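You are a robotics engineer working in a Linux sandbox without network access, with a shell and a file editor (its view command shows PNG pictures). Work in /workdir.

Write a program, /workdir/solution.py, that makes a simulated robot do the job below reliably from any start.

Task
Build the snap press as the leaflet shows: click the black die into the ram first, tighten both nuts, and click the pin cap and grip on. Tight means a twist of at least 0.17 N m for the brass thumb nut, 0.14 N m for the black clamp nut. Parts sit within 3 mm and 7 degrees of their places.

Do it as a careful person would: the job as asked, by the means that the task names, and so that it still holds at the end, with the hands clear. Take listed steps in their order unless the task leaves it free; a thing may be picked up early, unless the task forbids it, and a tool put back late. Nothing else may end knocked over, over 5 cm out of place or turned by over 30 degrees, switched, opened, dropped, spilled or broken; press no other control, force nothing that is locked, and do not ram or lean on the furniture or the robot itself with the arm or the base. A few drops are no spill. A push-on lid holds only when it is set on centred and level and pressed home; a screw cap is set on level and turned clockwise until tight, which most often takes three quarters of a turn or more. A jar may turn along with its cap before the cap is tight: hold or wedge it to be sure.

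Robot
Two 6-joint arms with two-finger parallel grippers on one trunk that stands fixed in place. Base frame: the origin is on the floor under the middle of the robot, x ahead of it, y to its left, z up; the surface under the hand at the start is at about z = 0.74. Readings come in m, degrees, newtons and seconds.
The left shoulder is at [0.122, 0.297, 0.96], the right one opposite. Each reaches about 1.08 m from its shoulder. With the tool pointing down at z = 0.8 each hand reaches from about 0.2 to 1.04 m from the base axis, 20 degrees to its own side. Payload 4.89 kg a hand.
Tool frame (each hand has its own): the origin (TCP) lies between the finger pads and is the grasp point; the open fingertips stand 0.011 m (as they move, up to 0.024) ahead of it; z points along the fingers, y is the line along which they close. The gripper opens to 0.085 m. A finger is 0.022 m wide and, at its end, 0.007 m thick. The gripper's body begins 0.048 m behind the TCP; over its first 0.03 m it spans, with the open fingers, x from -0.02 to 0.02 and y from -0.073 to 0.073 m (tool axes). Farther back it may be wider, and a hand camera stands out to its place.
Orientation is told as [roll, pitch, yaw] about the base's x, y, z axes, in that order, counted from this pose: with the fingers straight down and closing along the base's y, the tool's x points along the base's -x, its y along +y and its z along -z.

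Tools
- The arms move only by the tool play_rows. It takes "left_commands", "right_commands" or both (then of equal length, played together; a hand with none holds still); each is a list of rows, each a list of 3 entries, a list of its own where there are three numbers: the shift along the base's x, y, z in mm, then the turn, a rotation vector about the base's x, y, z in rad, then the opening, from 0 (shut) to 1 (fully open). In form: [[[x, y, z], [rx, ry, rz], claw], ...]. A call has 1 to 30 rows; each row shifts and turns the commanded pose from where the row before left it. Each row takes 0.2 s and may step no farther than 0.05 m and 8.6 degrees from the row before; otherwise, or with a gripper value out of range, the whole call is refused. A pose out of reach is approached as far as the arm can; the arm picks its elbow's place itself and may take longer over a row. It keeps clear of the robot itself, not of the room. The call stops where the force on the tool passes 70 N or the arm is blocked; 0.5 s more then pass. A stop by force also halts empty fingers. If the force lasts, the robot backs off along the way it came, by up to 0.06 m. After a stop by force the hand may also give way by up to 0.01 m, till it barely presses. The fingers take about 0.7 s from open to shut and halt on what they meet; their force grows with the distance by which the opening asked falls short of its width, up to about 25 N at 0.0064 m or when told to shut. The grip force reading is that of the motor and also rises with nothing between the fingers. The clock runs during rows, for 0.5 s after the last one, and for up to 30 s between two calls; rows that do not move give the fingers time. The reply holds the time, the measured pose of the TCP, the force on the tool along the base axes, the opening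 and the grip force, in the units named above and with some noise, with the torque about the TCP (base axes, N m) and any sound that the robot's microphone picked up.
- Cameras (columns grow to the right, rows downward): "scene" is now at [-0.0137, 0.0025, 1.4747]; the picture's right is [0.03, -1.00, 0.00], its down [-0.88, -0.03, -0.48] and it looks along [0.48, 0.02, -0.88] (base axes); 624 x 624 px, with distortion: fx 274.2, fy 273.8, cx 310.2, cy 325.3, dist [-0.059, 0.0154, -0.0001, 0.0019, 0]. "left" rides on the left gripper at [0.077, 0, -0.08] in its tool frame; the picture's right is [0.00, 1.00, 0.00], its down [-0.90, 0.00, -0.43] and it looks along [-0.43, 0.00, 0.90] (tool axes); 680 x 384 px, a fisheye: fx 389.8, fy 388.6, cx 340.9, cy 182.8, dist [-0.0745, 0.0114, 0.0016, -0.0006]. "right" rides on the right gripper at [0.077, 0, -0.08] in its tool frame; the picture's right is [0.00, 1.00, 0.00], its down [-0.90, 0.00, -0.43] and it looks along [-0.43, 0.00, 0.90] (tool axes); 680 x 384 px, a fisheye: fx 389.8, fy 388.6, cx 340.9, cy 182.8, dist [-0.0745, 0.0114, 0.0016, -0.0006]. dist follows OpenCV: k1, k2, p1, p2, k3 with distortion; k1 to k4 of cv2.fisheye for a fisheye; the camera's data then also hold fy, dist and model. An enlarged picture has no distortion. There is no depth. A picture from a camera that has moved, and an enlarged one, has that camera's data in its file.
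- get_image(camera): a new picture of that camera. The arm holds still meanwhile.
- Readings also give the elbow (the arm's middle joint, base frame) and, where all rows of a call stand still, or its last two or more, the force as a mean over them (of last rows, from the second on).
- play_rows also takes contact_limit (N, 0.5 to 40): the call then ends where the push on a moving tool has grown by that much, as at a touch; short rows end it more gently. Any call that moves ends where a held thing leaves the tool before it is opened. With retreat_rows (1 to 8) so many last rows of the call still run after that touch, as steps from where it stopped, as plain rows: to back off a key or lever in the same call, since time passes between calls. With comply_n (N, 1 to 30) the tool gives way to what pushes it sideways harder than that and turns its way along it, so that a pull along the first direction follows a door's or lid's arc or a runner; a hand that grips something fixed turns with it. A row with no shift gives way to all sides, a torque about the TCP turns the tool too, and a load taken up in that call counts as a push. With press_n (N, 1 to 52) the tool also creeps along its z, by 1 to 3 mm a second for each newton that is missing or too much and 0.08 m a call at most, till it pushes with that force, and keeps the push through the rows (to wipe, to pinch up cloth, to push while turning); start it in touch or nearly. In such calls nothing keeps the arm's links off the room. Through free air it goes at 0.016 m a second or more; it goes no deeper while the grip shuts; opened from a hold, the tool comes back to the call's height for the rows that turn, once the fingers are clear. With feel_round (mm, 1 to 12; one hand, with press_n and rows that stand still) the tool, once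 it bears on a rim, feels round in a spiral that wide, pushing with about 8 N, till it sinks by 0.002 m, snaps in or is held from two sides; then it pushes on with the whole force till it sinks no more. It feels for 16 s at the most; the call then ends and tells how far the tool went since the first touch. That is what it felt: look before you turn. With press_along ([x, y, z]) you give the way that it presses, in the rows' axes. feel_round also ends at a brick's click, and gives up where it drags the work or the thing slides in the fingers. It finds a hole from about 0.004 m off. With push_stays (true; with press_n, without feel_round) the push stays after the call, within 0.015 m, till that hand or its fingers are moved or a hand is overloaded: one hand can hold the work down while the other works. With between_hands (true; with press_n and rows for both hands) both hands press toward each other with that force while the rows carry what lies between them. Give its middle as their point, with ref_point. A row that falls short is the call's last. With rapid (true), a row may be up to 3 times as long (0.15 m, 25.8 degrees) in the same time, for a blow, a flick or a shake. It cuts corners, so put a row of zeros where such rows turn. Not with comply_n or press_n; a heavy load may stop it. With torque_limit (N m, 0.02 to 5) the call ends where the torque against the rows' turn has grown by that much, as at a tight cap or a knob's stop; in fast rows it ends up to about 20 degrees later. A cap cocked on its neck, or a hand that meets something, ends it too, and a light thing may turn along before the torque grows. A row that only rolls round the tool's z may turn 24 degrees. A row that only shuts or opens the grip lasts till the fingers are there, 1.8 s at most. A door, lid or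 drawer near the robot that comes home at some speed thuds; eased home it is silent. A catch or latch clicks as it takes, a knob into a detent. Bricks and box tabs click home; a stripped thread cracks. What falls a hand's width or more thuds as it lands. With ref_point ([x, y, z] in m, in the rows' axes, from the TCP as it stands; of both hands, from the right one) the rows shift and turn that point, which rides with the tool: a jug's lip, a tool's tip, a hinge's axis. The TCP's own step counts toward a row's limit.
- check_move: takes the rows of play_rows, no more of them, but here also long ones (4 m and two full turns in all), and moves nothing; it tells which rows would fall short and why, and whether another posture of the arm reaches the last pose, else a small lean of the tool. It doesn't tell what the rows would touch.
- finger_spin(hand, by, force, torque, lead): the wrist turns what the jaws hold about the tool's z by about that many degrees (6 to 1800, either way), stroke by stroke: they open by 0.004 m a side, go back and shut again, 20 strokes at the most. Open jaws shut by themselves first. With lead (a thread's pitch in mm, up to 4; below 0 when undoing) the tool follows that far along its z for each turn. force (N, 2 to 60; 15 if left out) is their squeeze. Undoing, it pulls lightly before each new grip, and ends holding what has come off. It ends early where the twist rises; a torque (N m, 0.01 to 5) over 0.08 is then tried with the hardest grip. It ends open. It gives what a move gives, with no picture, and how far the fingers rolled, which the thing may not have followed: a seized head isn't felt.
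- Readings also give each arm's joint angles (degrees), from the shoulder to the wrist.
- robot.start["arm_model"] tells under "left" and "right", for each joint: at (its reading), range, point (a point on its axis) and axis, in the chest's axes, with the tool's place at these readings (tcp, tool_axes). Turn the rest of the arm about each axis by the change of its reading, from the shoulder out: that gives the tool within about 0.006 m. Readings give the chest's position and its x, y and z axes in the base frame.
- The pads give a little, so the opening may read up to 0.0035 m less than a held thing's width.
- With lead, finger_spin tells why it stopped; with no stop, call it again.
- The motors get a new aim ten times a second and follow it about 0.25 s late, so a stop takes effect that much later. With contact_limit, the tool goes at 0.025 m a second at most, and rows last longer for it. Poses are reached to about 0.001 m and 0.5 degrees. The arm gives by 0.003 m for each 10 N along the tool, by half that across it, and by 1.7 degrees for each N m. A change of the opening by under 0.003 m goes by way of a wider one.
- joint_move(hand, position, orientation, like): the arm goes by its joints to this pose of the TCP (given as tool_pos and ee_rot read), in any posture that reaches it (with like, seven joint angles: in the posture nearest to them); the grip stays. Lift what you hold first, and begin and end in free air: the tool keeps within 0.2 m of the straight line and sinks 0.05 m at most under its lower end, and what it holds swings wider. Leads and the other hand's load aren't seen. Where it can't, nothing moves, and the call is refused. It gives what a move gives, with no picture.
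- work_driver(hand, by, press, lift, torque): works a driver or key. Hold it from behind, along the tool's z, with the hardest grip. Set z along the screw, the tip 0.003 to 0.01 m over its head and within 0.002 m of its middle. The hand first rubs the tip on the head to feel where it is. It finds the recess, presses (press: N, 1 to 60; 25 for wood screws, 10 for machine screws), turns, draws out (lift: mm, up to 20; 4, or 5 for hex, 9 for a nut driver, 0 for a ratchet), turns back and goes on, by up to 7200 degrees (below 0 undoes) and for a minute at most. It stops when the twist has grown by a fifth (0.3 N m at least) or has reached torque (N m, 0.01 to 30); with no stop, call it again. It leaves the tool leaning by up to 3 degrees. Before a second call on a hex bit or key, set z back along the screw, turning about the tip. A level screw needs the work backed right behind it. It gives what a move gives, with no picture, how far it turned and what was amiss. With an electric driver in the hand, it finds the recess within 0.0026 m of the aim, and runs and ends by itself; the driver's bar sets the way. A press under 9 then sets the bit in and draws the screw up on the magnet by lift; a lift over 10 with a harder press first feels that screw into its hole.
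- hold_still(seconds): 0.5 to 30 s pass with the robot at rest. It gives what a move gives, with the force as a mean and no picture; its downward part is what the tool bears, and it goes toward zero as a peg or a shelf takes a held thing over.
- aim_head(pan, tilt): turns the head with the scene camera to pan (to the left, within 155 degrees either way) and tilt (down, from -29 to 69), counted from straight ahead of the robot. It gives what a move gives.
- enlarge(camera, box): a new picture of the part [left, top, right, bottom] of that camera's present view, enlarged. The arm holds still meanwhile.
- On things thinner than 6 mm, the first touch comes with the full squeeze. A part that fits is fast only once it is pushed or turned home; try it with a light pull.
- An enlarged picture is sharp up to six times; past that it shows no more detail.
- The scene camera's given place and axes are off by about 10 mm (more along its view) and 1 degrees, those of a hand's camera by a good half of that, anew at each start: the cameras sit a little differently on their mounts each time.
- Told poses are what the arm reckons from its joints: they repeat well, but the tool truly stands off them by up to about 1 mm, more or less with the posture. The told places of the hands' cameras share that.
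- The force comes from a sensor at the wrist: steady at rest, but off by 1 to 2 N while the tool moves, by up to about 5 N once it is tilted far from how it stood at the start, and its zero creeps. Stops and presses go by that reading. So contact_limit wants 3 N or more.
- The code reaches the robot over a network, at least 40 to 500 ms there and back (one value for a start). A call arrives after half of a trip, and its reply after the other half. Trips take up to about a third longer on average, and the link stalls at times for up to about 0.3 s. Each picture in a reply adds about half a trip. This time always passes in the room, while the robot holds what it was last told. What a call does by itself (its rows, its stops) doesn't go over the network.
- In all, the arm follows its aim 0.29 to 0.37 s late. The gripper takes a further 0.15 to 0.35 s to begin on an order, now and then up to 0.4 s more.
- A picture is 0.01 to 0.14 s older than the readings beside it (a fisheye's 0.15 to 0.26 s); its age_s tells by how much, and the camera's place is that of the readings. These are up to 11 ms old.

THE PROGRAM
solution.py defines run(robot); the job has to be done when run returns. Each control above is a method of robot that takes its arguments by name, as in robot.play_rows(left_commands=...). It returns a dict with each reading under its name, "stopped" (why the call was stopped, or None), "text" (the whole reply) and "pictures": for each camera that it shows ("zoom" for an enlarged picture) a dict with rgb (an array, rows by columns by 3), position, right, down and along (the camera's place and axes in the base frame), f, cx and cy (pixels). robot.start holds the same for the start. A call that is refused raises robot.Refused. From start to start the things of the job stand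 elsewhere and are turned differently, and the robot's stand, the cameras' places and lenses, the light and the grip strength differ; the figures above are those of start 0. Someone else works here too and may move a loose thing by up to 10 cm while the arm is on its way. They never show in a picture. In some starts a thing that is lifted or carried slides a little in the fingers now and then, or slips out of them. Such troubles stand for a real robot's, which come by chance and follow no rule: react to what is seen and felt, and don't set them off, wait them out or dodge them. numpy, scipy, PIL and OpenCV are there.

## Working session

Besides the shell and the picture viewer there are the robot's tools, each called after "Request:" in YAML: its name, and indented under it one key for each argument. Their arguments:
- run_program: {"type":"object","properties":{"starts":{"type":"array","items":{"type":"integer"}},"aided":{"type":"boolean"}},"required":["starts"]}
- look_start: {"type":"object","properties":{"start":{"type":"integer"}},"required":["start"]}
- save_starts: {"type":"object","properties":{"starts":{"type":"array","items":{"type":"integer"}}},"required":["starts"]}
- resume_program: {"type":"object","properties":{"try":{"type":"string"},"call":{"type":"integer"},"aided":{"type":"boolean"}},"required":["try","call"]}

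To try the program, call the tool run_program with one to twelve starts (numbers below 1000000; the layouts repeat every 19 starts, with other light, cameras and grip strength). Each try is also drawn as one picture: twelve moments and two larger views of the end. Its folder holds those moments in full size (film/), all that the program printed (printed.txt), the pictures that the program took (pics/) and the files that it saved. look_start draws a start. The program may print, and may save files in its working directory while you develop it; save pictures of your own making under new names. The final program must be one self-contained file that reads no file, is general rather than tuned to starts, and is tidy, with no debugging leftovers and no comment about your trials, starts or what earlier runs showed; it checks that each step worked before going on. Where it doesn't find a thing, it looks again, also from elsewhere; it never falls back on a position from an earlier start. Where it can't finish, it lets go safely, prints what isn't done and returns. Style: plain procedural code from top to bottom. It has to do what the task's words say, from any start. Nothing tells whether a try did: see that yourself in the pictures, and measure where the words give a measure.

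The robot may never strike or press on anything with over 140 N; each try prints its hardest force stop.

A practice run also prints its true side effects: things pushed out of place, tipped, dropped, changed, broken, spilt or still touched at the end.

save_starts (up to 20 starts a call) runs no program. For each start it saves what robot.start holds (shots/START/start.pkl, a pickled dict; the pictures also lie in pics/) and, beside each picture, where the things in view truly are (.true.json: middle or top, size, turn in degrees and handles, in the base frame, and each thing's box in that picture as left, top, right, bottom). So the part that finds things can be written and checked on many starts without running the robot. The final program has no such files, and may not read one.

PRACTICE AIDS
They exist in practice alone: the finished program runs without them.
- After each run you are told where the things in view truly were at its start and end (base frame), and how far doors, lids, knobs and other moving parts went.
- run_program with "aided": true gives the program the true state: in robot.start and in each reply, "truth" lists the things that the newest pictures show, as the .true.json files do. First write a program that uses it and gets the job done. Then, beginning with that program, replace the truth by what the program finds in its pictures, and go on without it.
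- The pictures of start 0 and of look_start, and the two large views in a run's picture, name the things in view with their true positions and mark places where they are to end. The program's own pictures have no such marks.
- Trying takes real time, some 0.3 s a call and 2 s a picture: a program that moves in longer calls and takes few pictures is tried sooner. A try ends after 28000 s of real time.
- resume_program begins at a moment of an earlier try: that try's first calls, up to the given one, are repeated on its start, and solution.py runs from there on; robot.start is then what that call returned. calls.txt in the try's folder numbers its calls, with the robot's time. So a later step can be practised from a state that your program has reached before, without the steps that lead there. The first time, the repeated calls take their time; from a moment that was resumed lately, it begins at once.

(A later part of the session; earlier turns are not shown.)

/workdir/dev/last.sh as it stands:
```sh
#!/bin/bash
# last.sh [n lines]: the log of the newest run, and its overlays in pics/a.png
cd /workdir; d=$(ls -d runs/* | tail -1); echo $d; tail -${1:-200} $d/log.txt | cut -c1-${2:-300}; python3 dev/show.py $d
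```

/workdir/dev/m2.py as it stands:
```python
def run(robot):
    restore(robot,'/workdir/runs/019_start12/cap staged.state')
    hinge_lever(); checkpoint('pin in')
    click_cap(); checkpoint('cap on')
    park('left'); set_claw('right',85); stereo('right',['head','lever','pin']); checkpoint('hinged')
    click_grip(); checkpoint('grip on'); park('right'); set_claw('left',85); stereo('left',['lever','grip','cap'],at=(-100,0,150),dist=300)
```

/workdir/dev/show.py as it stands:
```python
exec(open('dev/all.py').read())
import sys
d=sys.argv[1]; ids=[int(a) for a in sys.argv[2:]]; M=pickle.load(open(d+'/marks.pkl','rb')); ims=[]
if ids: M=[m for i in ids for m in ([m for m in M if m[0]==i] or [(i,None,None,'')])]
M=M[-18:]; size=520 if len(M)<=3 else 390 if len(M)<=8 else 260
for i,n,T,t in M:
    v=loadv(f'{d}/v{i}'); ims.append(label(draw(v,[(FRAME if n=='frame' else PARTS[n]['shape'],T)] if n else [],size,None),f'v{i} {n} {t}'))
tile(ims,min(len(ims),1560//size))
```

Request:
resume_program:
  try: "019_start12"
  call: 251

```text
start 12: the program crashed; ended at 549 s after 42 calls; force stops 0; side effects: none; picture: runs/022_start12/film.png
truly, at the start (base frame, m): brass die middle [0.528, 0.069, 0.761], turned -43.0 degrees; edge guide middle [0.336, -0.008, 0.76], turned 119.0 degrees; press head middle [0.555, 0.212, 0.796], turned 124.0 degrees; return spring middle [0.509, 0.376, 0.763], turned 155.0 degrees; ram middle [0.616, 0.373, 0.785], turned 135.0 degrees; press lever middle [0.607, -0.232, 0.771], turned 0.0 degrees; pivot pin middle [0.507, -0.253, 0.767], turned -103.0 degrees; brass thumb nut middle [0.634, -0.359, 0.757], turned -168.0 degrees; black clamp nut middle [0.45, -0.289, 0.757], turned -152.0 degrees;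 black die middle [0.587, 0.309, 0.761], turned 136.0 degrees; lever grip middle [0.488, -0.414, 0.779], turned 157.0 degrees; pin cap middle [0.429, -0.428, 0.757], turned -21.0 degrees; press frame middle [0.537, -0.05, 0.809], turned -90.0 degrees; snap press leaflet middle [0.782, -0.08, 0.873], turned -91.0 degrees; snap press kit board middle [0.507, -0.05, 0.755], turned -90.0 degrees
truly, at the end (base frame, m): brass die middle [0.487, -0.049, 0.779], turned -46.0 degrees; edge guide middle [0.528, -0.049, 0.779], turned -90.0 degrees; press head middle [0.538, -0.049, 0.87], turned -90.0 degrees; return spring middle [0.487, -0.049, 0.871], turned 114.0 degrees; ram middle [0.487, -0.049, 0.859], turned 61.0 degrees; press lever middle [0.547, -0.233, 0.755], turned -69.0 degrees; pivot pin middle [0.527, -0.347, 0.757], turned -179.0 degrees; brass thumb nut middle [0.634, -0.359, 0.757], turned -168.0 degrees; black clamp nut middle [0.45, -0.289, 0.757], turned -152.0 degrees; black die middle [0.488, -0.049, 0.82], turned 70.0 degrees; lever grip middle [0.488, -0.414, 0.779], turned 157.0 degrees; pin cap middle [0.525, 0.247, 0.757], turned 54.0 degrees
LOST lever 2.9
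Traceback (most recent call last):
  File "solution.py", line 1972, in run
    hinge_lever(); checkpoint('pin in')
    ~~~~~~~~~~~^^
  File "solution.py", line 1831, in hinge_lever
    S["busy"] = install("lever", probe_in, lambda: seat_stations("lever", ["left"], leaning(X, 20), room))
                ~~~~~~~^^^^^^^^^^^^^^^^^^^^^^^^^^^^^^^^^^^^^^^^^^^^^^^^^^^^^^^^^^^^^^^^^^^^^^^^^^^^^^^^^^^
  File "solution.py", line 1663, in install
    hand, W = bring(name, goals or (lambda: seat_stations(name)))
              ~~~~~^^^^^^^^^^^^^^^^^^^^^^^^^^^^^^^^^^^^^^^^^^^^^^
  File "solution.py", line 1524, in bring
    hand, g, W, then, last = plan(name, goals(), [hand for hand in HANDS if hand != S["busy"]], bool(S["busy"]) or not pick)
                             ~~~~^^^^^^^^^^^^^^^^^^^^^^^^^^^^^^^^^^^^^^^^^^^^^^^^^^^^^^^^^^^^^^^^^^^^^^^^^^^^^^^^^^^^^^^^^^^
  File "solution.py", line 1907, in plan
    t=time.time(); r=_plan(name,*a); note('plan',name,S['last plan'],'%.1fs'%(time.time()-t)); return r
                     ~~~~~^^^^^^^^^
  File "solution.py", line 1347, in plan
    raise RuntimeError(f"no hand can take the {name} to its place")
RuntimeError: no hand can take the lever to its place
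```

```bash
cd /workdir && dev/last.sh 200 250
```

```text
runs/022_start12
  [251 473s] plan pin (3.1, [('right', 5), ('right', 15)]) 0.5s
  [251 473s] plan cap (8.3, [('right', 0), ('right', 0), ('left', 45), ('left', 45)]) 1.3s
  [254 479s] loose cap v63 l 1.28 moved 0.6 [0.57 0.22 0.09] at [-107.32 -377.79    0.09] tilt 0.0
  [259 486s] in hand cap v64 l 1.28 mid [ 0.05 -0.03 18.44] d [-0.39 -0.03 -0.16] [-0.02 -0.8   0.01] op 19.6 Fz -1.0 tool [-0.13 -0.24 -0.23]
  [263 498s] in hand cap v65 l 1.27 mid [-0.8  -0.06 17.65] d [-0.85 -0.03 -0.79] [-0.03 -0.51 -0.  ] op 19.6 Fz -0.7 tool [-0.39  0.1  -0.01]
  [265 502s] play_rows right {'contact_limit': 3} at [-12.33 297.52  25.4 ] F [ 0.8 -0.5  2.2] M [0.06 0.14 0.02] op 19.6 {}
  [268 505s] loose cap v66 l 1.25 moved 1.7 [-0.66 -1.    1.17] at [-12.55 296.78   0.11] tilt 0.0
  [268 505s] plan cap (4.2, [('left', 45), ('left', 45)]) 0.2s
  [268 505s] plan lever (3.8, [('left', 0), ('left', 1)]) 4.0s
  [275 529s] loose lever v67 l 1.22 moved 1.1 [ 0.6   0.12 -0.64] at [  70.67 -109.88   21.16] tilt 0.2
  [280 536s] in hand lever v68 l 1.15 mid [-32.45  -0.11  25.95] d [-0.75 -0.11  0.21] [-0.01 -0.75  0.04] op 12.0 Fz -2.1 tool [ 0.03 -0.91  0.11]
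  [280 536s] vantage lever [69.98 45.03 34.89] tool z [ 0.01 -0.   -1.  ] x [-1.   -0.   -0.01]
  [282 539s] play_rows left {} at [  64.14 -194.59  217.7 ] F [ 0.5 -0.5 -0.1] M [0.06 0.06 0.  ] op 2.9 {'stopped': 'stopped in row 9 (left hand): the held thing left '}
LOST lever 2.9
```

```bash
cd /workdir && wc -l src/*.py dev/devkit.py dev/trace.py dev/m2.py && cat build.sh && cat src/00_head.py src/10_math.py src/25_parts.py
```

```text
    23 src/00_head.py
    68 src/10_math.py
    74 src/20_mesh.py
   131 src/25_parts.py
   234 src/30_vision.py
   326 src/40_arm.py
   100 src/50_survey.py
   225 src/55_find.py
   166 src/60_plan.py
   184 src/70_handle.py
   318 src/80_build.py
    37 dev/devkit.py
    83 dev/trace.py
     6 dev/m2.py
  1975 total
#!/bin/bash
# build.sh [dev file]: with a dev file, adds the helpers and that file; without, builds the final program
cd /workdir
if [ -n "$1" ]; then cat src/*.py dev/devkit.py "$@" > solution.py; else cat src/*.py > solution.py; fi
python3 -m py_compile solution.py && wc -l solution.py
"""Builds the snap press from its leaflet with two arms.

Every part is found by fitting the edges of its model to camera pictures, gripped where the hand has room, measured
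again in the fingers, put in place by feel, and looked at before the next step begins. Lengths are in mm.
"""
import cv2
import numpy as np
from scipy.optimize import least_squares, linear_sum_assignment
from scipy.spatial import ConvexHull, cKDTree
from scipy.spatial.transform import Rotation

X, Y, Z = np.eye(3)
DOWN = np.diag([-1.0, 1.0, -1.0])
HANDS = ("left", "right")
SIDE = {"left": 1, "right": -1}
OTHER = {"left": "right", "right": "left"}
TABLE = 740.0
HOVER = 70.0
EDGE = 0.45
MAT = np.array([87.0, 107.0, 86.0])
S = {}


# ---------------------------------------------------------------- poses (4 x 4, in mm)

def unit(v):
    v = np.asarray(v, float)
    return v / (np.linalg.norm(v, axis=-1, keepdims=True) + 1e-12)


def turn(axis, degrees):
    return Rotation.from_rotvec(unit(axis) * np.radians(degrees)).as_matrix()


def pose(place=(0, 0, 0), axes=None):
    T = np.eye(4)
    T[:3, 3] = place
    if axes is not None:
        T[:3, :3] = axes
    return T


def inv(T):
    return pose(-T[:3, :3].T @ T[:3, 3], T[:3, :3].T)


def apply(T, points):
    return np.asarray(points, float) @ T[:3, :3].T + T[:3, 3]


def shifted(T, by):
    return pose(T[:3, 3] + by, T[:3, :3])


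def turned(T, R, about):
    return pose(about + R @ (T[:3, 3] - about), R @ T[:3, :3])


def nudged(T, step):
    """T shifted by step[:3] and turned about its own origin by the rotation vector step[3:]."""
    return pose(T[:3, 3] + step[:3], Rotation.from_rotvec(step[3:6]).as_matrix() @ T[:3, :3])


def rotvec(R):
    return Rotation.from_matrix(R).as_rotvec()


def angle(a, b):
    return np.degrees(np.arccos(np.clip(unit(a) @ unit(b), -1, 1)))


def swing(a, b):
    """The least rotation that takes direction a to direction b."""
    axis = np.cross(unit(a), unit(b))
    if np.linalg.norm(axis) < 1e-6:
        axis = np.cross(a, X if abs(unit(a)[0]) < 0.9 else Y)
    return turn(axis, angle(a, b))


def level(degrees):
    return np.array([np.cos(np.radians(degrees)), np.sin(np.radians(degrees)), 0.0])


def heading(v):
    return np.degrees(np.arctan2(v[1], v[0]))


def wrap(degrees):
    return (degrees + 180) % 360 - 180


def surface(shape, spacing):
    """Points all over a shape, about so far apart."""
    points = [shape["point"]]
    for a, b, c in shape["tri"]:
        n = int(max(np.linalg.norm(b - a), np.linalg.norm(c - a), np.linalg.norm(c - b)) / spacing) + 1
        u, v = np.tril_indices(n + 1)
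        points.append(a + np.outer(u - v, b - a) / n + np.outer(v, c - a) / n)
    points = np.vstack(points)
    return points[np.unique(np.floor(points / spacing), axis=0, return_index=True)[1]]


def patch(x0, x1, z0, z1):
    """Points of a part's middle plane, y = 0, over which the two pads can bear."""
    x, z = np.meshgrid(np.linspace(x0, x1, int((x1 - x0) / 2) + 1), np.linspace(z0, z1, int(z1 - z0) + 1))
    return np.stack([x.ravel(), 0 * x.ravel(), z.ravel()], 1)


def rests(hull, centre, spins):
    """The directions, in a part's own axes, that can point down while it lies still on a flat table."""
    if spins:
        radius = np.hypot(hull[:, 0], hull[:, 1])
        hull, centre = np.c_[np.r_[radius, -radius], np.tile(hull[:, 2], 2)].round(1), centre[::2]
    faces, found = ConvexHull(hull).equations, []
    normal, gap = faces[:, :-1], -faces[:, :-1] @ centre - faces[:, -1]
    for i in np.argsort(gap):
        down = np.array([abs(normal[i, 0]), 0, normal[i, 1]]) if spins else normal[i]
        if gap[i] <= gap[normal @ normal[i] > np.cos(np.radians(8))].min() and all(angle(down, d) > 12 for d in found):
            leaning = unit(normal[i] + 0.07 * unit(np.random.default_rng(0).normal(size=(60, len(centre)))))
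            if ((hull - centre) @ leaning.T).max(0).min() > gap[i]:
                found.append(down)
    return found


def part(shape, colour, grams, centre, holds, spins=False):
    """holds: (width, patch, the patch's axes) for each place where the part can be gripped; spins: it is round about its z."""
    cloud, centre, hull = surface(shape, 3.0), np.array(centre, float), shape["tri"].reshape(-1, 3)
    hull = hull[ConvexHull(hull).vertices]
    return dict(shape=shape, colour=colour, grams=grams, centre=centre, holds=holds, spins=spins, cloud=cloud, rests=rests(hull, centre, spins),
                skin=np.vstack([hull, cloud[::3]]),
                low=cloud.min(0), high=cloud.max(0), size=np.linalg.norm(cloud - centre, axis=1).max())


def turned_part(profile, colour, grams, centre, holds, *marks):
    holds = [(width, patch(0, 0, z0, z1), np.eye(3)) for width, z0, z1 in holds]
    return part(join(lathe(profile), *marks), colour, grams, [0, 0, centre], holds, spins=True)


def ruling(xs, ys):
    """The white lines on the board, without their crossings."""
    steps = np.array([-15, -5, 5, 15])
    rows = [[x, y + d, 0] for x in xs for y in np.arange(-375, 376, 50) for d in steps]
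    columns = [[x + d, y, 0] for y in ys for x in np.arange(-130, 71, 50) for d in steps]
    n = len(rows) + len(columns)
    return dict(tri=np.zeros((0, 3, 3)), point=np.array(rows + columns, float), tangent=np.array([Y] * len(rows) + [X] * len(columns)),
                n1=np.tile(Z, (n, 1)), n2=np.tile(Z, (n, 1)), sharp=np.ones(n, bool), line=True)


def cradle(x, y, gap, bed, top):
    return join(box(x - gap - 4.2, x + gap + 4.2, y - 5, y + 5, 0, bed), box(x + gap, x + gap + 4.2, y - 5, y + 5, bed, top),
                box(x - gap - 4.2, x - gap, y - 5, y + 5, bed, top))


# The press's own axes: from the middle of the frame's foot, x towards the column, y to the left, z up.
UPRIGHT = pose(axes=turn(X, 90))
CHEEK = [[38 + 13 * np.cos(a), 81 + 13 * np.sin(a)] for a in np.linspace(0, np.pi, 13)] + [[25, 35], [51, 35]]
RAM = [(0, 0), (12.1, 0), (13, 0.9), (13, 10), (8, 10), (8, 70.6), (7, 72)]
FRAME = join(soft_box(-85, 85, -60, 60, 0, 15, 3), soft_box(30, 70, -20, 20, 15, 75, 3),
             lathe([(17, 15), (18, 15), (16, 30), (6.4, 30), (5.4, 29), (5.4, 16), (0, 16)], pose([-50, 0, 0])),
             lathe([(2.95, 14), (2.95, 26), (2, 28), (0, 28)], pose([-7, 42, 0]), 16),
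             lathe([(2.95, 14), (2.95, 30), (2, 32), (0, 32)], pose([-7, -42, 0]), 16),
             loft([square(*s) for s in ((11, 11, 74), (11, 11, 75), (11, 11, 105), (9, 9, 109), (0, 0, 109))], pose([50, 0, 0])),
             lathe([(4, 108), (4, 120), (3, 121), (0, 121)], pose([50, 0, 0]), 16))
BOARD = box(-170, 110, -430, 430, -9, 0)
FITTINGS = join(box(-125, -95, 134, 230, 0, 14), mouth(4.6, [-110, 214.6, 14], Z), mouth(5.8, [-110, 149.4, 14], Z),
                cradle(-30, -185, 4.6, 14, 19), cradle(-30, -222, 10.6, 8, 19),
                cradle(70, -135, 6.7, 14, 21), cradle(70, -215, 6.7, 14, 21))
GRID = ruling([-155.1, -105.1, -55.1, -5.1, 45.0, 95.5], [-401.3, -350.6, -300.1, -250.1, -200.9, -150.5, -100.2, -49.9, -0.7,
                                                        49.5, 99.7, 150.1, 198.9, 249.4, 299.8, 350.4, 399.7])
PARTS = {
    "frame": part(FRAME, "blue", 3000, [0, 0, 15], []),
    "black die": turned_part([(0, 0), (2.8, 0), (3.7, 1), (3.7, 9), (7.5, 9), (7.5, 23.5), (6, 25), (0, 25)],
                             "black", 25, 15.5, [(15, 9, 23.5)]),
    "ram": turned_part(RAM + [(5, 72), (4, 71), (4, 62), (0, 62)], "steel", 135, 29, [(26, 1, 10), (16, 10, 70)]),
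    "ram with die": turned_part(RAM + [(7.5, 72), (7.5, 86.5), (6, 88), (0, 88)], "steel", 160, 37, [(26, 1, 10), (16, 10, 70)]),
    "brass die": turned_part([(0, 0), (4.1, 0), (5.1, 1), (5.1, 12), (11, 12), (11, 23), (10, 24), (0, 24)],
                             "brass", 45, 15.9, [(22, 12, 23)], mouth(7.5, [0, 0, 24], Z), mouth(5.5, [0, 0, 24], Z)),
    "edge guide": part(join(box(-19, 19, -55, 55, 0, 4.7), box(-23.6, -19, -22, 22, 0, 28),
                            *[mouth(3.6, [0, y, z], up) for y in (-42, 42) for z, up in ((4.7, Z), (0, -Z))]),
                       "steel", 190, [-4.8, 0, 5], [(44, patch(-23.3, -19.3, 6, 28), np.eye(3))]),
    "thumb nut": turned_part([(3.35, 0), (7.5, 0), (7.5, 6), (11.85, 6), (11.85, 16), (10.85, 17), (3.35, 17), (3.35, 0)],
                             "brass", 45, 10.1, [(24, 6, 16)]),
    "head": part(join(lathe([(8.4, 0), (17, 0), (17, 35), (9.4, 35), (8.4, 34), (8.4, 0)]), soft_box(9, 83, -13.6, 13.6, 0, 35, 2),
                      loft([square(*s) for s in ((11.5, 11.5, 0), (20, 20, 0), (20, 20, 35), (11.5, 11.5, 35), (11.5, 11.5, 0))],
                           pose([100, 0, 0])),
                      prism(CHEEK, 6.6, 13.6, UPRIGHT), prism(CHEEK, -13.6, -6.6, UPRIGHT),
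                      *[mouth(5.3, [38, side * y, 81], side * way) for side in (-1, 1) for y, way in ((13.6, Y), (6.6, -Y))]),
                 "blue", 450, [51, 0, 23], [(27.2, patch(26, 50, 50, 90), np.eye(3))]),
    "clamp nut": turned_part([(4.4, 0), (12, 0), (12, 5), (15.8, 5), (15.8, 16), (14.8, 17), (4.4, 17), (4.4, 0)],
                             "black", 20, 9.5, [(32, 5, 16)]),
    "spring": turned_part([(9.5, 0.6), (11.7, 0.6), (11.7, 26.8), (9.5, 26.8), (9.5, 0.6)], "steel", 15, 13.7, [(23.4, 1, 26)]),
    "lever": part(join(prism([[-11, -3.8], [-6.8, -8], [124, -8], [124, 8], [-6.8, 8], [-11, 3.8]], -6, 6, UPRIGHT),
                       lathe([(5, 123), (5, 153), (4, 155), (0, 155)], pose(axes=swing(Z, X)), 20),
                       mouth(5.2, [0, 6, 0], Y), mouth(5.2, [0, -6, 0], -Y)),
                  "steel", 220, [65, 0, 0], [(12, patch(30, 122, -8, 8), np.eye(3))]),
    "pin": turned_part([(0, 0), (2.3, 0), (4, 3), (4, 38), (10, 38), (10, 53), (9, 54), (0, 54)],
                       "steel", 55, 38.6, [(20, 38, 53), (8, 3, 38)]),
    "cap": turned_part([(0, 11), (4.2, 11), (4.2, 1), (5.2, 0), (10, 0), (10, 15), (8, 17), (0, 17)], "brass", 6, 8.8, [(20, 0, 15)]),
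    "grip": turned_part([(0, 30), (5.2, 30), (5.2, 1), (6.2, 0), (12, 0), (12, 58), (10, 60), (0, 60)], "red", 30, 31, [(24, 0, 58)]),
}
CRADLED = {"lever": pose([70, -110, 22], turn(Z, -90)), "pin": pose([-30, -176, 18], swing(Z, -Y))}
UPENDED = pose([0, 0, 27.4], turn(X, 180))
# For each part: what it sits on and, in that thing's axes, its pose there, the way in, how many mm before its seat it
# enters, and the middle and half the size of the region to look at.
CHEEKS = [38, 0, 72], 26
SEATS = {
    "black die": ("ram", pose([0, 0, 63]), -Z, 9, ([0, 0, 42], 36)),
    "brass die": ("frame", pose([-50, 0, 18]), -Z, 12, ([-50, 0, 25], 22)),
    "edge guide": ("frame", pose([-7, 0, 15]), -Z, 17, ([-25, 0, 15], 62)),
    "thumb nut": ("frame", pose([-7, -42, 21]), -Z, 11, ([-7, -42, 20], 24)),
    "head": ("frame", pose([-50, 0, 75]), -Z, 46, ([50, 0, 85], 40)),
    "clamp nut": ("frame", pose([50, 0, 110]), -Z, 11, ([50, 0, 115], 14)),
    "spring": ("head", pose([0, 0, 34.5]), -Z, 1, ([6, 0, 35], 26)),
    "ram with die": ("head", pose([0, 0, 72.7], turn(X, 180)), -Z, 78, ([12, 0, 40], 34)),
    "lever": ("head", pose([38, 0, 85], turn(Z, 180)), X, 24, CHEEKS),
    "pin": ("head", pose([38, 24.2, 81], swing(Z, -Y)), Y, 38, CHEEKS),
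    "cap": ("head", pose([38, 13.8, 81], swing(Z, Y)), -Y, 11, CHEEKS),
    "grip": ("lever", pose([125, 0, 0], swing(Z, X)), -X, 30, ([125, 0, 0], 32)),
}
LEAFLET = prism([[0, 0], [193, 0], [97, 265]], -210, 210, UPRIGHT)
```

```bash
cd /workdir && cat src/40_arm.py
```

```text
# ---------------------------------------------------------------- the arms and the room they need

def arm_sizes(model, chest):
    point, axis = np.array(model["point"]) * 1000, np.array(model["axis"])
    span = lambda i, j: np.linalg.norm(np.cross(point[j] - point[i], axis[1]))
    return dict(base=point[0] + chest, aside=abs((point[5] - point[0]) @ axis[1]), upper=span(1, 3), fore=span(3, 4),
                wrist=np.linalg.norm(point[6] - point[5] - axis[6] * ((point[6] - point[5]) @ axis[6])),
                tool=abs((np.array(model["tcp"]) * 1000 - point[5]) @ axis[6]))


def posture(hand, T):
    """For tool poses (..., 4, 4): how many degrees the joints have to spare, the last joint's angle, and balls along the arm."""
    arm, mirror = S["arm"][hand], np.array([1, -SIDE[hand], 1])
    x, z = T[..., :3, 0] * mirror, T[..., :3, 2] * mirror
    w = (T[..., :3, 3] - arm["base"]) * mirror - arm["tool"] * z
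    far = np.hypot(w[..., 0], w[..., 1])
    pan = np.arctan2(w[..., 1], w[..., 0]) - np.arcsin(np.minimum(arm["aside"] / far, 1))
    out = np.stack([np.cos(pan), np.sin(pan), 0 * pan], -1)
    n = np.cross(Z, out)
    a = unit(np.cross(n, z))
    w1 = w + arm["wrist"] * a - arm["aside"] * n
    reach = np.linalg.norm(w1, axis=-1)
    elbow = np.arccos(np.clip((reach ** 2 - arm["upper"] ** 2 - arm["fore"] ** 2) / (2 * arm["upper"] * arm["fore"]), -1, 1))
    lift = np.arctan2((w1 * out).sum(-1), w1[..., 2]) - np.arctan2(arm["fore"] * np.sin(elbow), arm["upper"] + arm["fore"] * np.cos(elbow))
    last = np.degrees(np.arctan2((np.cross(a, x) * z).sum(-1), (a * x).sum(-1)))
    spare = np.min([np.degrees(elbow) - 16, 160 - np.degrees(elbow), 172 - abs(last), 70 - abs(np.degrees(np.arcsin((z * n).sum(-1)))),
                    (far - arm["aside"] - 25) / 2, np.degrees(lift) + 60], axis=0)
    bend = arm["upper"] * (np.sin(lift)[..., None] * out + np.cos(lift)[..., None] * Z)
    balls = np.stack([w + 55 * z, w, w + 50 * a, w + 100 * a, w1 + 65 * n, w1, 0.85 * w1 + 0.15 * bend, 0.7 * w1 + 0.3 * bend], -2)
    balls = balls * mirror + arm["base"]
    trunk = np.hypot(balls[..., 0], balls[..., 1]).min(-1) - 135
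    return np.minimum(spare, trunk / 2), last, balls


def tip(opening):
    """How far the fingertips stand ahead of the TCP."""
    return np.sqrt(57.15 ** 2 - (opening / 2 - 5.1) ** 2) - 32.6


def gripper(opening):
    """Boxes (low, high corners) round the half of the gripper with y > 0; the first one is the pad."""
    g, t = opening / 2, tip(opening)
    return np.array([[[-11, g, t - 37.5], [11, g + 7, t]], [[-9.5, g, t - 34], [9.5, g + 14, t - 6]],
                     [[-14, g, t - 42], [14, g + 17, t - 33]], [[-17, g, t - 56], [17, min(g + 39, 77), t - 41]],
                     [[-20, min(g, 12), -50], [20, min(g + 48, 77), t - 55]], [[-20, 0, -96], [20, min(g + 58, 75), -48]],
                     [[-38, 0, -150], [38, 38, -100]], [[-57, 0, -122], [-28, 18, -80]], [[38, 0, -130], [64, 10, -108]],
                     [[60, 0, -118], [101, 22, -81]]])


def finger_mesh(hand, T):
    """Triangles round the fingers with the tool at T, to tell what they hide."""
    boxes = gripper(max(opening_of(hand), S["width"][hand]) + 0.4)[:6]
    sides = [box(low[0], high[0], *sorted(side * np.array([low[1], high[1]])), low[2], high[2]) for low, high in boxes for side in (1, -1)]
    return apply(T, join(*sides)["tri"])


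def corners(low, high):
    return np.stack([np.where([i & 1, i & 2, i & 4], high, low) for i in range(8)], -2).reshape(-1, 3)


def box_gap(points, low, high):
    """The least distance from any of the points to any of the boxes."""
    if not len(points):
        return 99.0
    gap = np.maximum(np.maximum(low[:, None] - points, points - high[:, None]), 0)
    return np.sqrt(np.einsum("bpi,bpi->bp", gap, gap).min())


def floor(points, rim=1):
    """The height of the board, or of the table beside it, under the points."""
    local = apply(inv(S["press"]), points)
    return S["press"][2, 3] - 9.0 * ((abs(local[..., 0] + 30) > 140 + rim) | (abs(local[..., 1]) > 430 + rim))


def headroom(T, opening, count):
    """How far the gripper's first count boxes, or all but its pads, are above the board or table, for tool poses (..., 4, 4)."""
    boxes = gripper(opening)[:count] if count else gripper(opening)[1:]
    points = corners(boxes[:, 0], boxes[:, 1])
    points = np.vstack([points, points * [1, -1, 1]]) @ np.swapaxes(T[..., :3, :3], -1, -2) + T[..., None, :3, 3]
    return (points[..., 2] - floor(points)).min(-1)


def arm_cloud(hand, T, opening):
    """Points on the gripper and the wrist with the tool at T, and on what the hand holds."""
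    half = np.vstack([np.stack(np.meshgrid(*[np.linspace(a, b, int((b - a) / 12) + 2) for a, b in zip(low, high)]), -1).reshape(-1, 3)
                      for low, high in gripper(opening)])
    balls = posture(hand, T)[2][:, None] + 55 * unit(np.random.default_rng(0).normal(size=(80, 3)))
    load = [apply(T @ H, PARTS[name]["cloud"]) for name, H in filter(None, [S["held"][hand]])]
    return np.vstack([apply(T, half), apply(T, half * [1, -1, 1]), balls.reshape(-1, 3)] + load)


def obstacles(*but, hand=None):
    """Points on everything that stands on the table, but for the named parts, and on a hand (by default the one that has to stay)."""
    clouds = [apply(S["press"], S["fixed"])] + [apply(T, S["paper"]) for T in S["leaflets"]] + S["strays"]
    clouds += [arm_cloud(h, tool(h), opening_of(h)) for h in filter(None, [hand or S["busy"]])]
    return np.vstack(clouds + [apply(T, PARTS[name]["cloud"]) for name, T in S["at"].items() if name not in but])


def clearance(hand, T, opening, cloud, load=None):
    """The least gap between the cloud and the gripper, the wrist and a load given as (part's name, its pose in the tool)."""
    local = apply(inv(T), cloud)
    local = local[(np.abs(local - [20, 0, -55]) < [115, 110, 130]).all(1)]
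    local[:, 1] = np.abs(local[:, 1])
    boxes = gripper(opening)
    gap = box_gap(local, boxes[:, 0], boxes[:, 1])
    balls = posture(hand, T)[2]
    tall = cloud[cloud[:, 2] > balls[:, 2].min() - 95][::3]
    gap = min(gap, box_gap(tall, balls, balls) - 62 if len(tall) else 99, balls[:, 2].min() - S["press"][2, 3] - 62)
    if load:
        shape, P = PARTS[load[0]], T @ load[1]
        lowest = apply(P, corners(shape["low"], shape["high"]))[:, 2].min() - S["press"][2, 3]
        gap = min(gap, lowest, box_gap(apply(inv(P), cloud), shape["low"][None], shape["high"][None]))
    return gap


# ---------------------------------------------------------------- moving

def order(name, **arguments):
    reply = getattr(S["robot"], name)(**arguments)
    if "left_tool_pos" in reply:
        S["reading"] = reply
    return reply


def tool(hand):
    roll_pitch_yaw = Rotation.from_euler("xyz", S["reading"][hand + "_ee_rot"], degrees=True)
    return pose(np.array(S["reading"][hand + "_tool_pos"]) * 1000, roll_pitch_yaw.as_matrix() @ DOWN)


def opening_of(hand):
    return S["reading"][hand + "_opening"] * 1000


def force_on(hand):
    return np.array(S["reading"].get(hand + "_mean force", S["reading"][hand + "_ft_force"]), float)


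def rows_along(hand, path, stride=np.inf, twist=np.inf):
    rows, last = [], S["aim"][hand]
    for T in path:
        shift, spin = T[:3, 3].round(1) - last[:3, 3].round(1), rotvec(T[:3, :3] @ last[:3, :3].T)
        n = int(max(np.linalg.norm(shift) / stride, np.degrees(np.linalg.norm(spin)) / twist)) + 1
        steps = np.diff(np.outer(np.arange(n + 1) / n, shift).round(1), axis=0).round(1)
        rows += [[step.tolist(), (spin / n).tolist(), S["claw"][hand] / 85] for step in steps]
        last = T
    return rows


def play(hand, path, stride=45, twist=8.4, rest=1, **options):
    """Moves the tool through the poses and stays there for rest rows; returns the last reply."""
    rows = rows_along(hand, path + path[-1:] * rest, stride, twist)
    for i in range(0, len(rows), 30):
        reply = order("play_rows", **{hand + "_commands": rows[i:i + 30]}, **options)
        if reply["stopped"]:
            break
    S["aim"][hand] = tool(hand) if reply["stopped"] or "press_n" in options else path[-1]
    return reply


def set_claw(hand, opening):
    S["claw"][hand] = float(np.clip(opening, 0, 85))
    return play(hand, [S["aim"][hand]], rest=0)


def shift_by(hand, by, stride=15, **options):
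    return play(hand, [shifted(S["aim"][hand], by)], stride, **options)


def settle(hand, goal, way):
    """Brings the held part to where the tool pose goal puts it, coming to it along the way that it is to go on."""
    name, H = S["held"][hand]
    for _ in range(3):
        play(hand, [shifted(goal, -3 * way), shifted(goal, -1.5 * way), goal], stride=10, twist=3, rest=2)
        S["aim"][hand] = tool(hand)
        if np.linalg.norm(np.cross(box_of(name, tool(hand) @ H) - box_of(name, goal @ H), way), axis=1).max() < 0.5:
            break


def between(hand, A, B, long_way, bowed):
    """Poses from A to B, with the tool's lean and its turn about the vertical changing evenly."""
    lean = [rotvec(swing(-Z, T[:3, 2])) for T in (A, B)]
    yaw = [heading(-Rotation.from_rotvec(-v).apply(T[:3, 0])) for v, T in zip(lean, (A, B))]
    sweep = wrap(yaw[1] - yaw[0])
    sweep -= 360 * np.sign(sweep) * long_way
    base = S["arm"][hand]["base"]
    a, b = A[:3, 3] - base, B[:3, 3] - base
    n = int(max(np.linalg.norm(b - a) / 30, abs(sweep) / 16, np.degrees(np.linalg.norm(lean[1] - lean[0])) / 8)) + 1
    path = []
    for s in np.arange(1, n + 1) / n:
        place = a + s * (b - a)
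        if bowed:
            far = (1 - s) * np.hypot(*a[:2]) + s * np.hypot(*b[:2])
            place = far * level(heading(a) + s * wrap(heading(b) - heading(a))) + place[2] * Z
        path.append(pose(base + place, Rotation.from_rotvec(lean[0] + s * (lean[1] - lean[0])).as_matrix() @ turn(Z, yaw[0] + s * sweep) @ DOWN))
    return path


def reachable(hand, path):
    """Asks the robot whether the arm gets along the path without meeting the robot itself."""
    kept = [path[i] for i in np.unique(np.linspace(len(path) - 1, 0, min(len(path), 24)).astype(int))]
    try:
        return "fall short" not in order("check_move", **{hand + "_commands": rows_along(hand, kept)})["text"]
    except S["robot"].Refused:
        return False


def column(T, a, b):
    """T at heights from a, which is left out, to b."""
    return [shifted(T, (h - T[2, 3]) * Z) for h in np.linspace(a, b, int(abs(b - a) / 30 + 0.999) + 1)[1:]]


def routes(hand, goal, cloud):
    """Clear ways from here to the goal, the plainest first: straight up or down, across, and straight down or up."""
    start, load = S["aim"][hand], S["held"][hand]
    opening, (low, top) = max(S["claw"][hand], opening_of(hand)), sorted([start[2, 3], goal[2, 3]])
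    for height in [top, *np.arange(top + 22, S["press"][2, 3] + 420, 22), *np.arange(top - 40, low, -40)]:
        A, B = shifted(start, (height - start[2, 3]) * Z), shifted(goal, (height - goal[2, 3]) * Z)
        first, last = column(start, start[2, 3], height), column(goal, height, goal[2, 3])
        free = [A] + first * bool(height < start[2, 3]) + last * bool(height < goal[2, 3])
        margin = 14 if first or last else min(14, clearance(hand, A, opening, cloud, load) - 1, clearance(hand, B, opening, cloud, load) - 1)
        for long_way, bowed in ((0, 0), (1, 0), (0, 1), (1, 1)):
            over = between(hand, A, B, long_way, bowed)
            spare, roll, _ = posture(hand, np.array([start] + first + over + last))
            if spare[1:].min() < min(-2, spare[0] - 1) or np.abs(np.diff(roll)).max() > 90:
                continue
            if all(clearance(hand, T, opening, cloud, load) >= max(margin, 3) for T in free + over) \
                    and all(clearance(hand, T, opening, cloud) > 0.5 for T in first + last):
                yield first + [A] * bool(first) + over + [B] * bool(last) + last
                break


def travel(hand, goal):
    """Takes the hand to the goal, clear of everything; False if there is no way."""
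    load = S["held"][hand]
    cloud = obstacles(hand=OTHER[hand])
    for _, path in zip(range(3), routes(hand, goal, cloud)):
        if reachable(hand, path):
            reply = play(hand, path, stride=32 if load else 45, rest=2)
            S["aim"][hand] = tool(hand)
            if reply["stopped"] or np.linalg.norm(tool(hand)[:3, 3] - goal[:3, 3]) > 6:
                raise RuntimeError(f"the {hand} hand stopped on its way: {reply['stopped']}")
            return True
    return False


def waiting_pose(hand, aside=430):
    return pose([440, SIDE[hand] * aside, S["press"][2, 3] + 340], DOWN)


def go(hand, goal):
    """As travel, if need be by way of the hand's waiting place; it fails where there is no way."""
    if not travel(hand, goal) and not (travel(hand, waiting_pose(hand, 300)) and travel(hand, goal)):
        raise RuntimeError(f"the {hand} hand finds no clear way")


def park(hand):
    """Takes a hand out of the way of the other one and of the scene camera."""
    goal = waiting_pose(hand, 470 + max(0, SIDE[hand] * S["press"][1, 3]))
    if hand != S["busy"] and np.linalg.norm(tool(hand)[:3, 3] - goal[:3, 3]) > 20:
        go(hand, goal)


# ---------------------------------------------------------------- taking pictures

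def told_pose(picture):
    u, _, v = np.linalg.svd(np.array([picture["right"], picture["down"], picture["along"]], float).T)
    return pose(np.array(picture["position"], float) * 1000, u @ v)


def view_of(camera, picture):
    """A picture with its camera's corrected pose and, for a hand's camera, the pose of the tool."""
    told = told_pose(picture)
    view = dict(camera=camera, rgb=picture["rgb"], told=told, T=told @ S["fix"][camera], soft=[], model=picture.get("model"),
                dist=picture.get("dist"), f=picture["f"], fy=picture.get("fy", picture["f"]), cx=picture["cx"] - 0.5, cy=picture["cy"] - 0.5)
    if camera in HANDS:
        off = inv(tool(camera) @ S["mount"][camera]) @ told
        S["mount"][camera] = S["mount"][camera] @ nudged(np.eye(4), 0.15 * np.r_[off[:3, 3], rotvec(off[:3, :3])])
        view["tool"] = told @ inv(S["mount"][camera])
    return view


def whole_view(camera):
    S["lens"][camera] = view_of(camera, order("get_image", camera=camera)["pictures"][camera])
    return dict(S["lens"][camera], soft=[])


def lens_at(camera, T=None):
    """The camera's whole view, without a new picture, as it is now or with the tool at T."""
    told = S["lens"][camera]["told"] if camera == "scene" else (tool(camera) if T is None else T) @ S["mount"][camera]
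    return dict(S["lens"][camera], T=told @ S["fix"][camera])


def close_view(camera, points, margin=8):
    """An enlarged picture that takes in the points."""
    lens = lens_at(camera)
    h, w = lens["rgb"].shape[:2]
    uv = project(lens, points).clip(0, [w, h])
    half = np.clip(np.ptp(uv, axis=0).max() / 2 + margin, w / 12, h / 2)
    u, v = ((uv.min(0) + uv.max(0)) / 2).clip(half, [w - half, h - half])
    reply = order("enlarge", camera=camera, box=[int(u - half), int(v - half), int(u - half) + int(2 * half), int(v - half) + int(2 * half)])
    return view_of(camera, reply["pictures"]["zoom"])


def viewpoint(hand, target, distance, yaw, slant):
    """The tool pose from which its camera looks at the target, heading yaw, slant degrees off the vertical."""
    mount = S["mount"][hand]
    R = turn(Z, yaw) @ turn(Y, angle(mount[:3, 2], Z) - slant) @ DOWN
    return pose(target - R @ (mount[:3, 3] + distance * mount[:3, 2]), R)


def begin(robot):
    start = robot.start
    S.clear()
    S.update(robot=robot, reading=start, at={}, strays=[], leaflets=[], mat={}, held=dict.fromkeys(HANDS), width=dict.fromkeys(HANDS, 0),
             press=pose([500, 0, TABLE + 9]), grasps={}, shunned={}, idle={}, busy=None,
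             fix={camera: np.eye(4) for camera in HANDS + ("scene",)})
    S["aim"] = {hand: tool(hand) for hand in HANDS}
    S["claw"] = {hand: min(opening_of(hand), 85) for hand in HANDS}
    S["arm"] = {hand: arm_sizes(start["arm_model"][hand], np.array(start["chest position"]) * 1000) for hand in HANDS}
    S["mount"] = {hand: inv(tool(hand)) @ told_pose(start["pictures"][hand]) for hand in HANDS}
    S["lens"] = {camera: view_of(camera, picture) for camera, picture in start["pictures"].items()}
    rim = BOARD["point"][BOARD["point"][:, 2] > -0.1][::2]
    S["paper"] = surface(LEAFLET, 14)
    S["fixed"] = np.vstack([surface(FRAME, 3.5), surface(FITTINGS, 3.0), rim])
```

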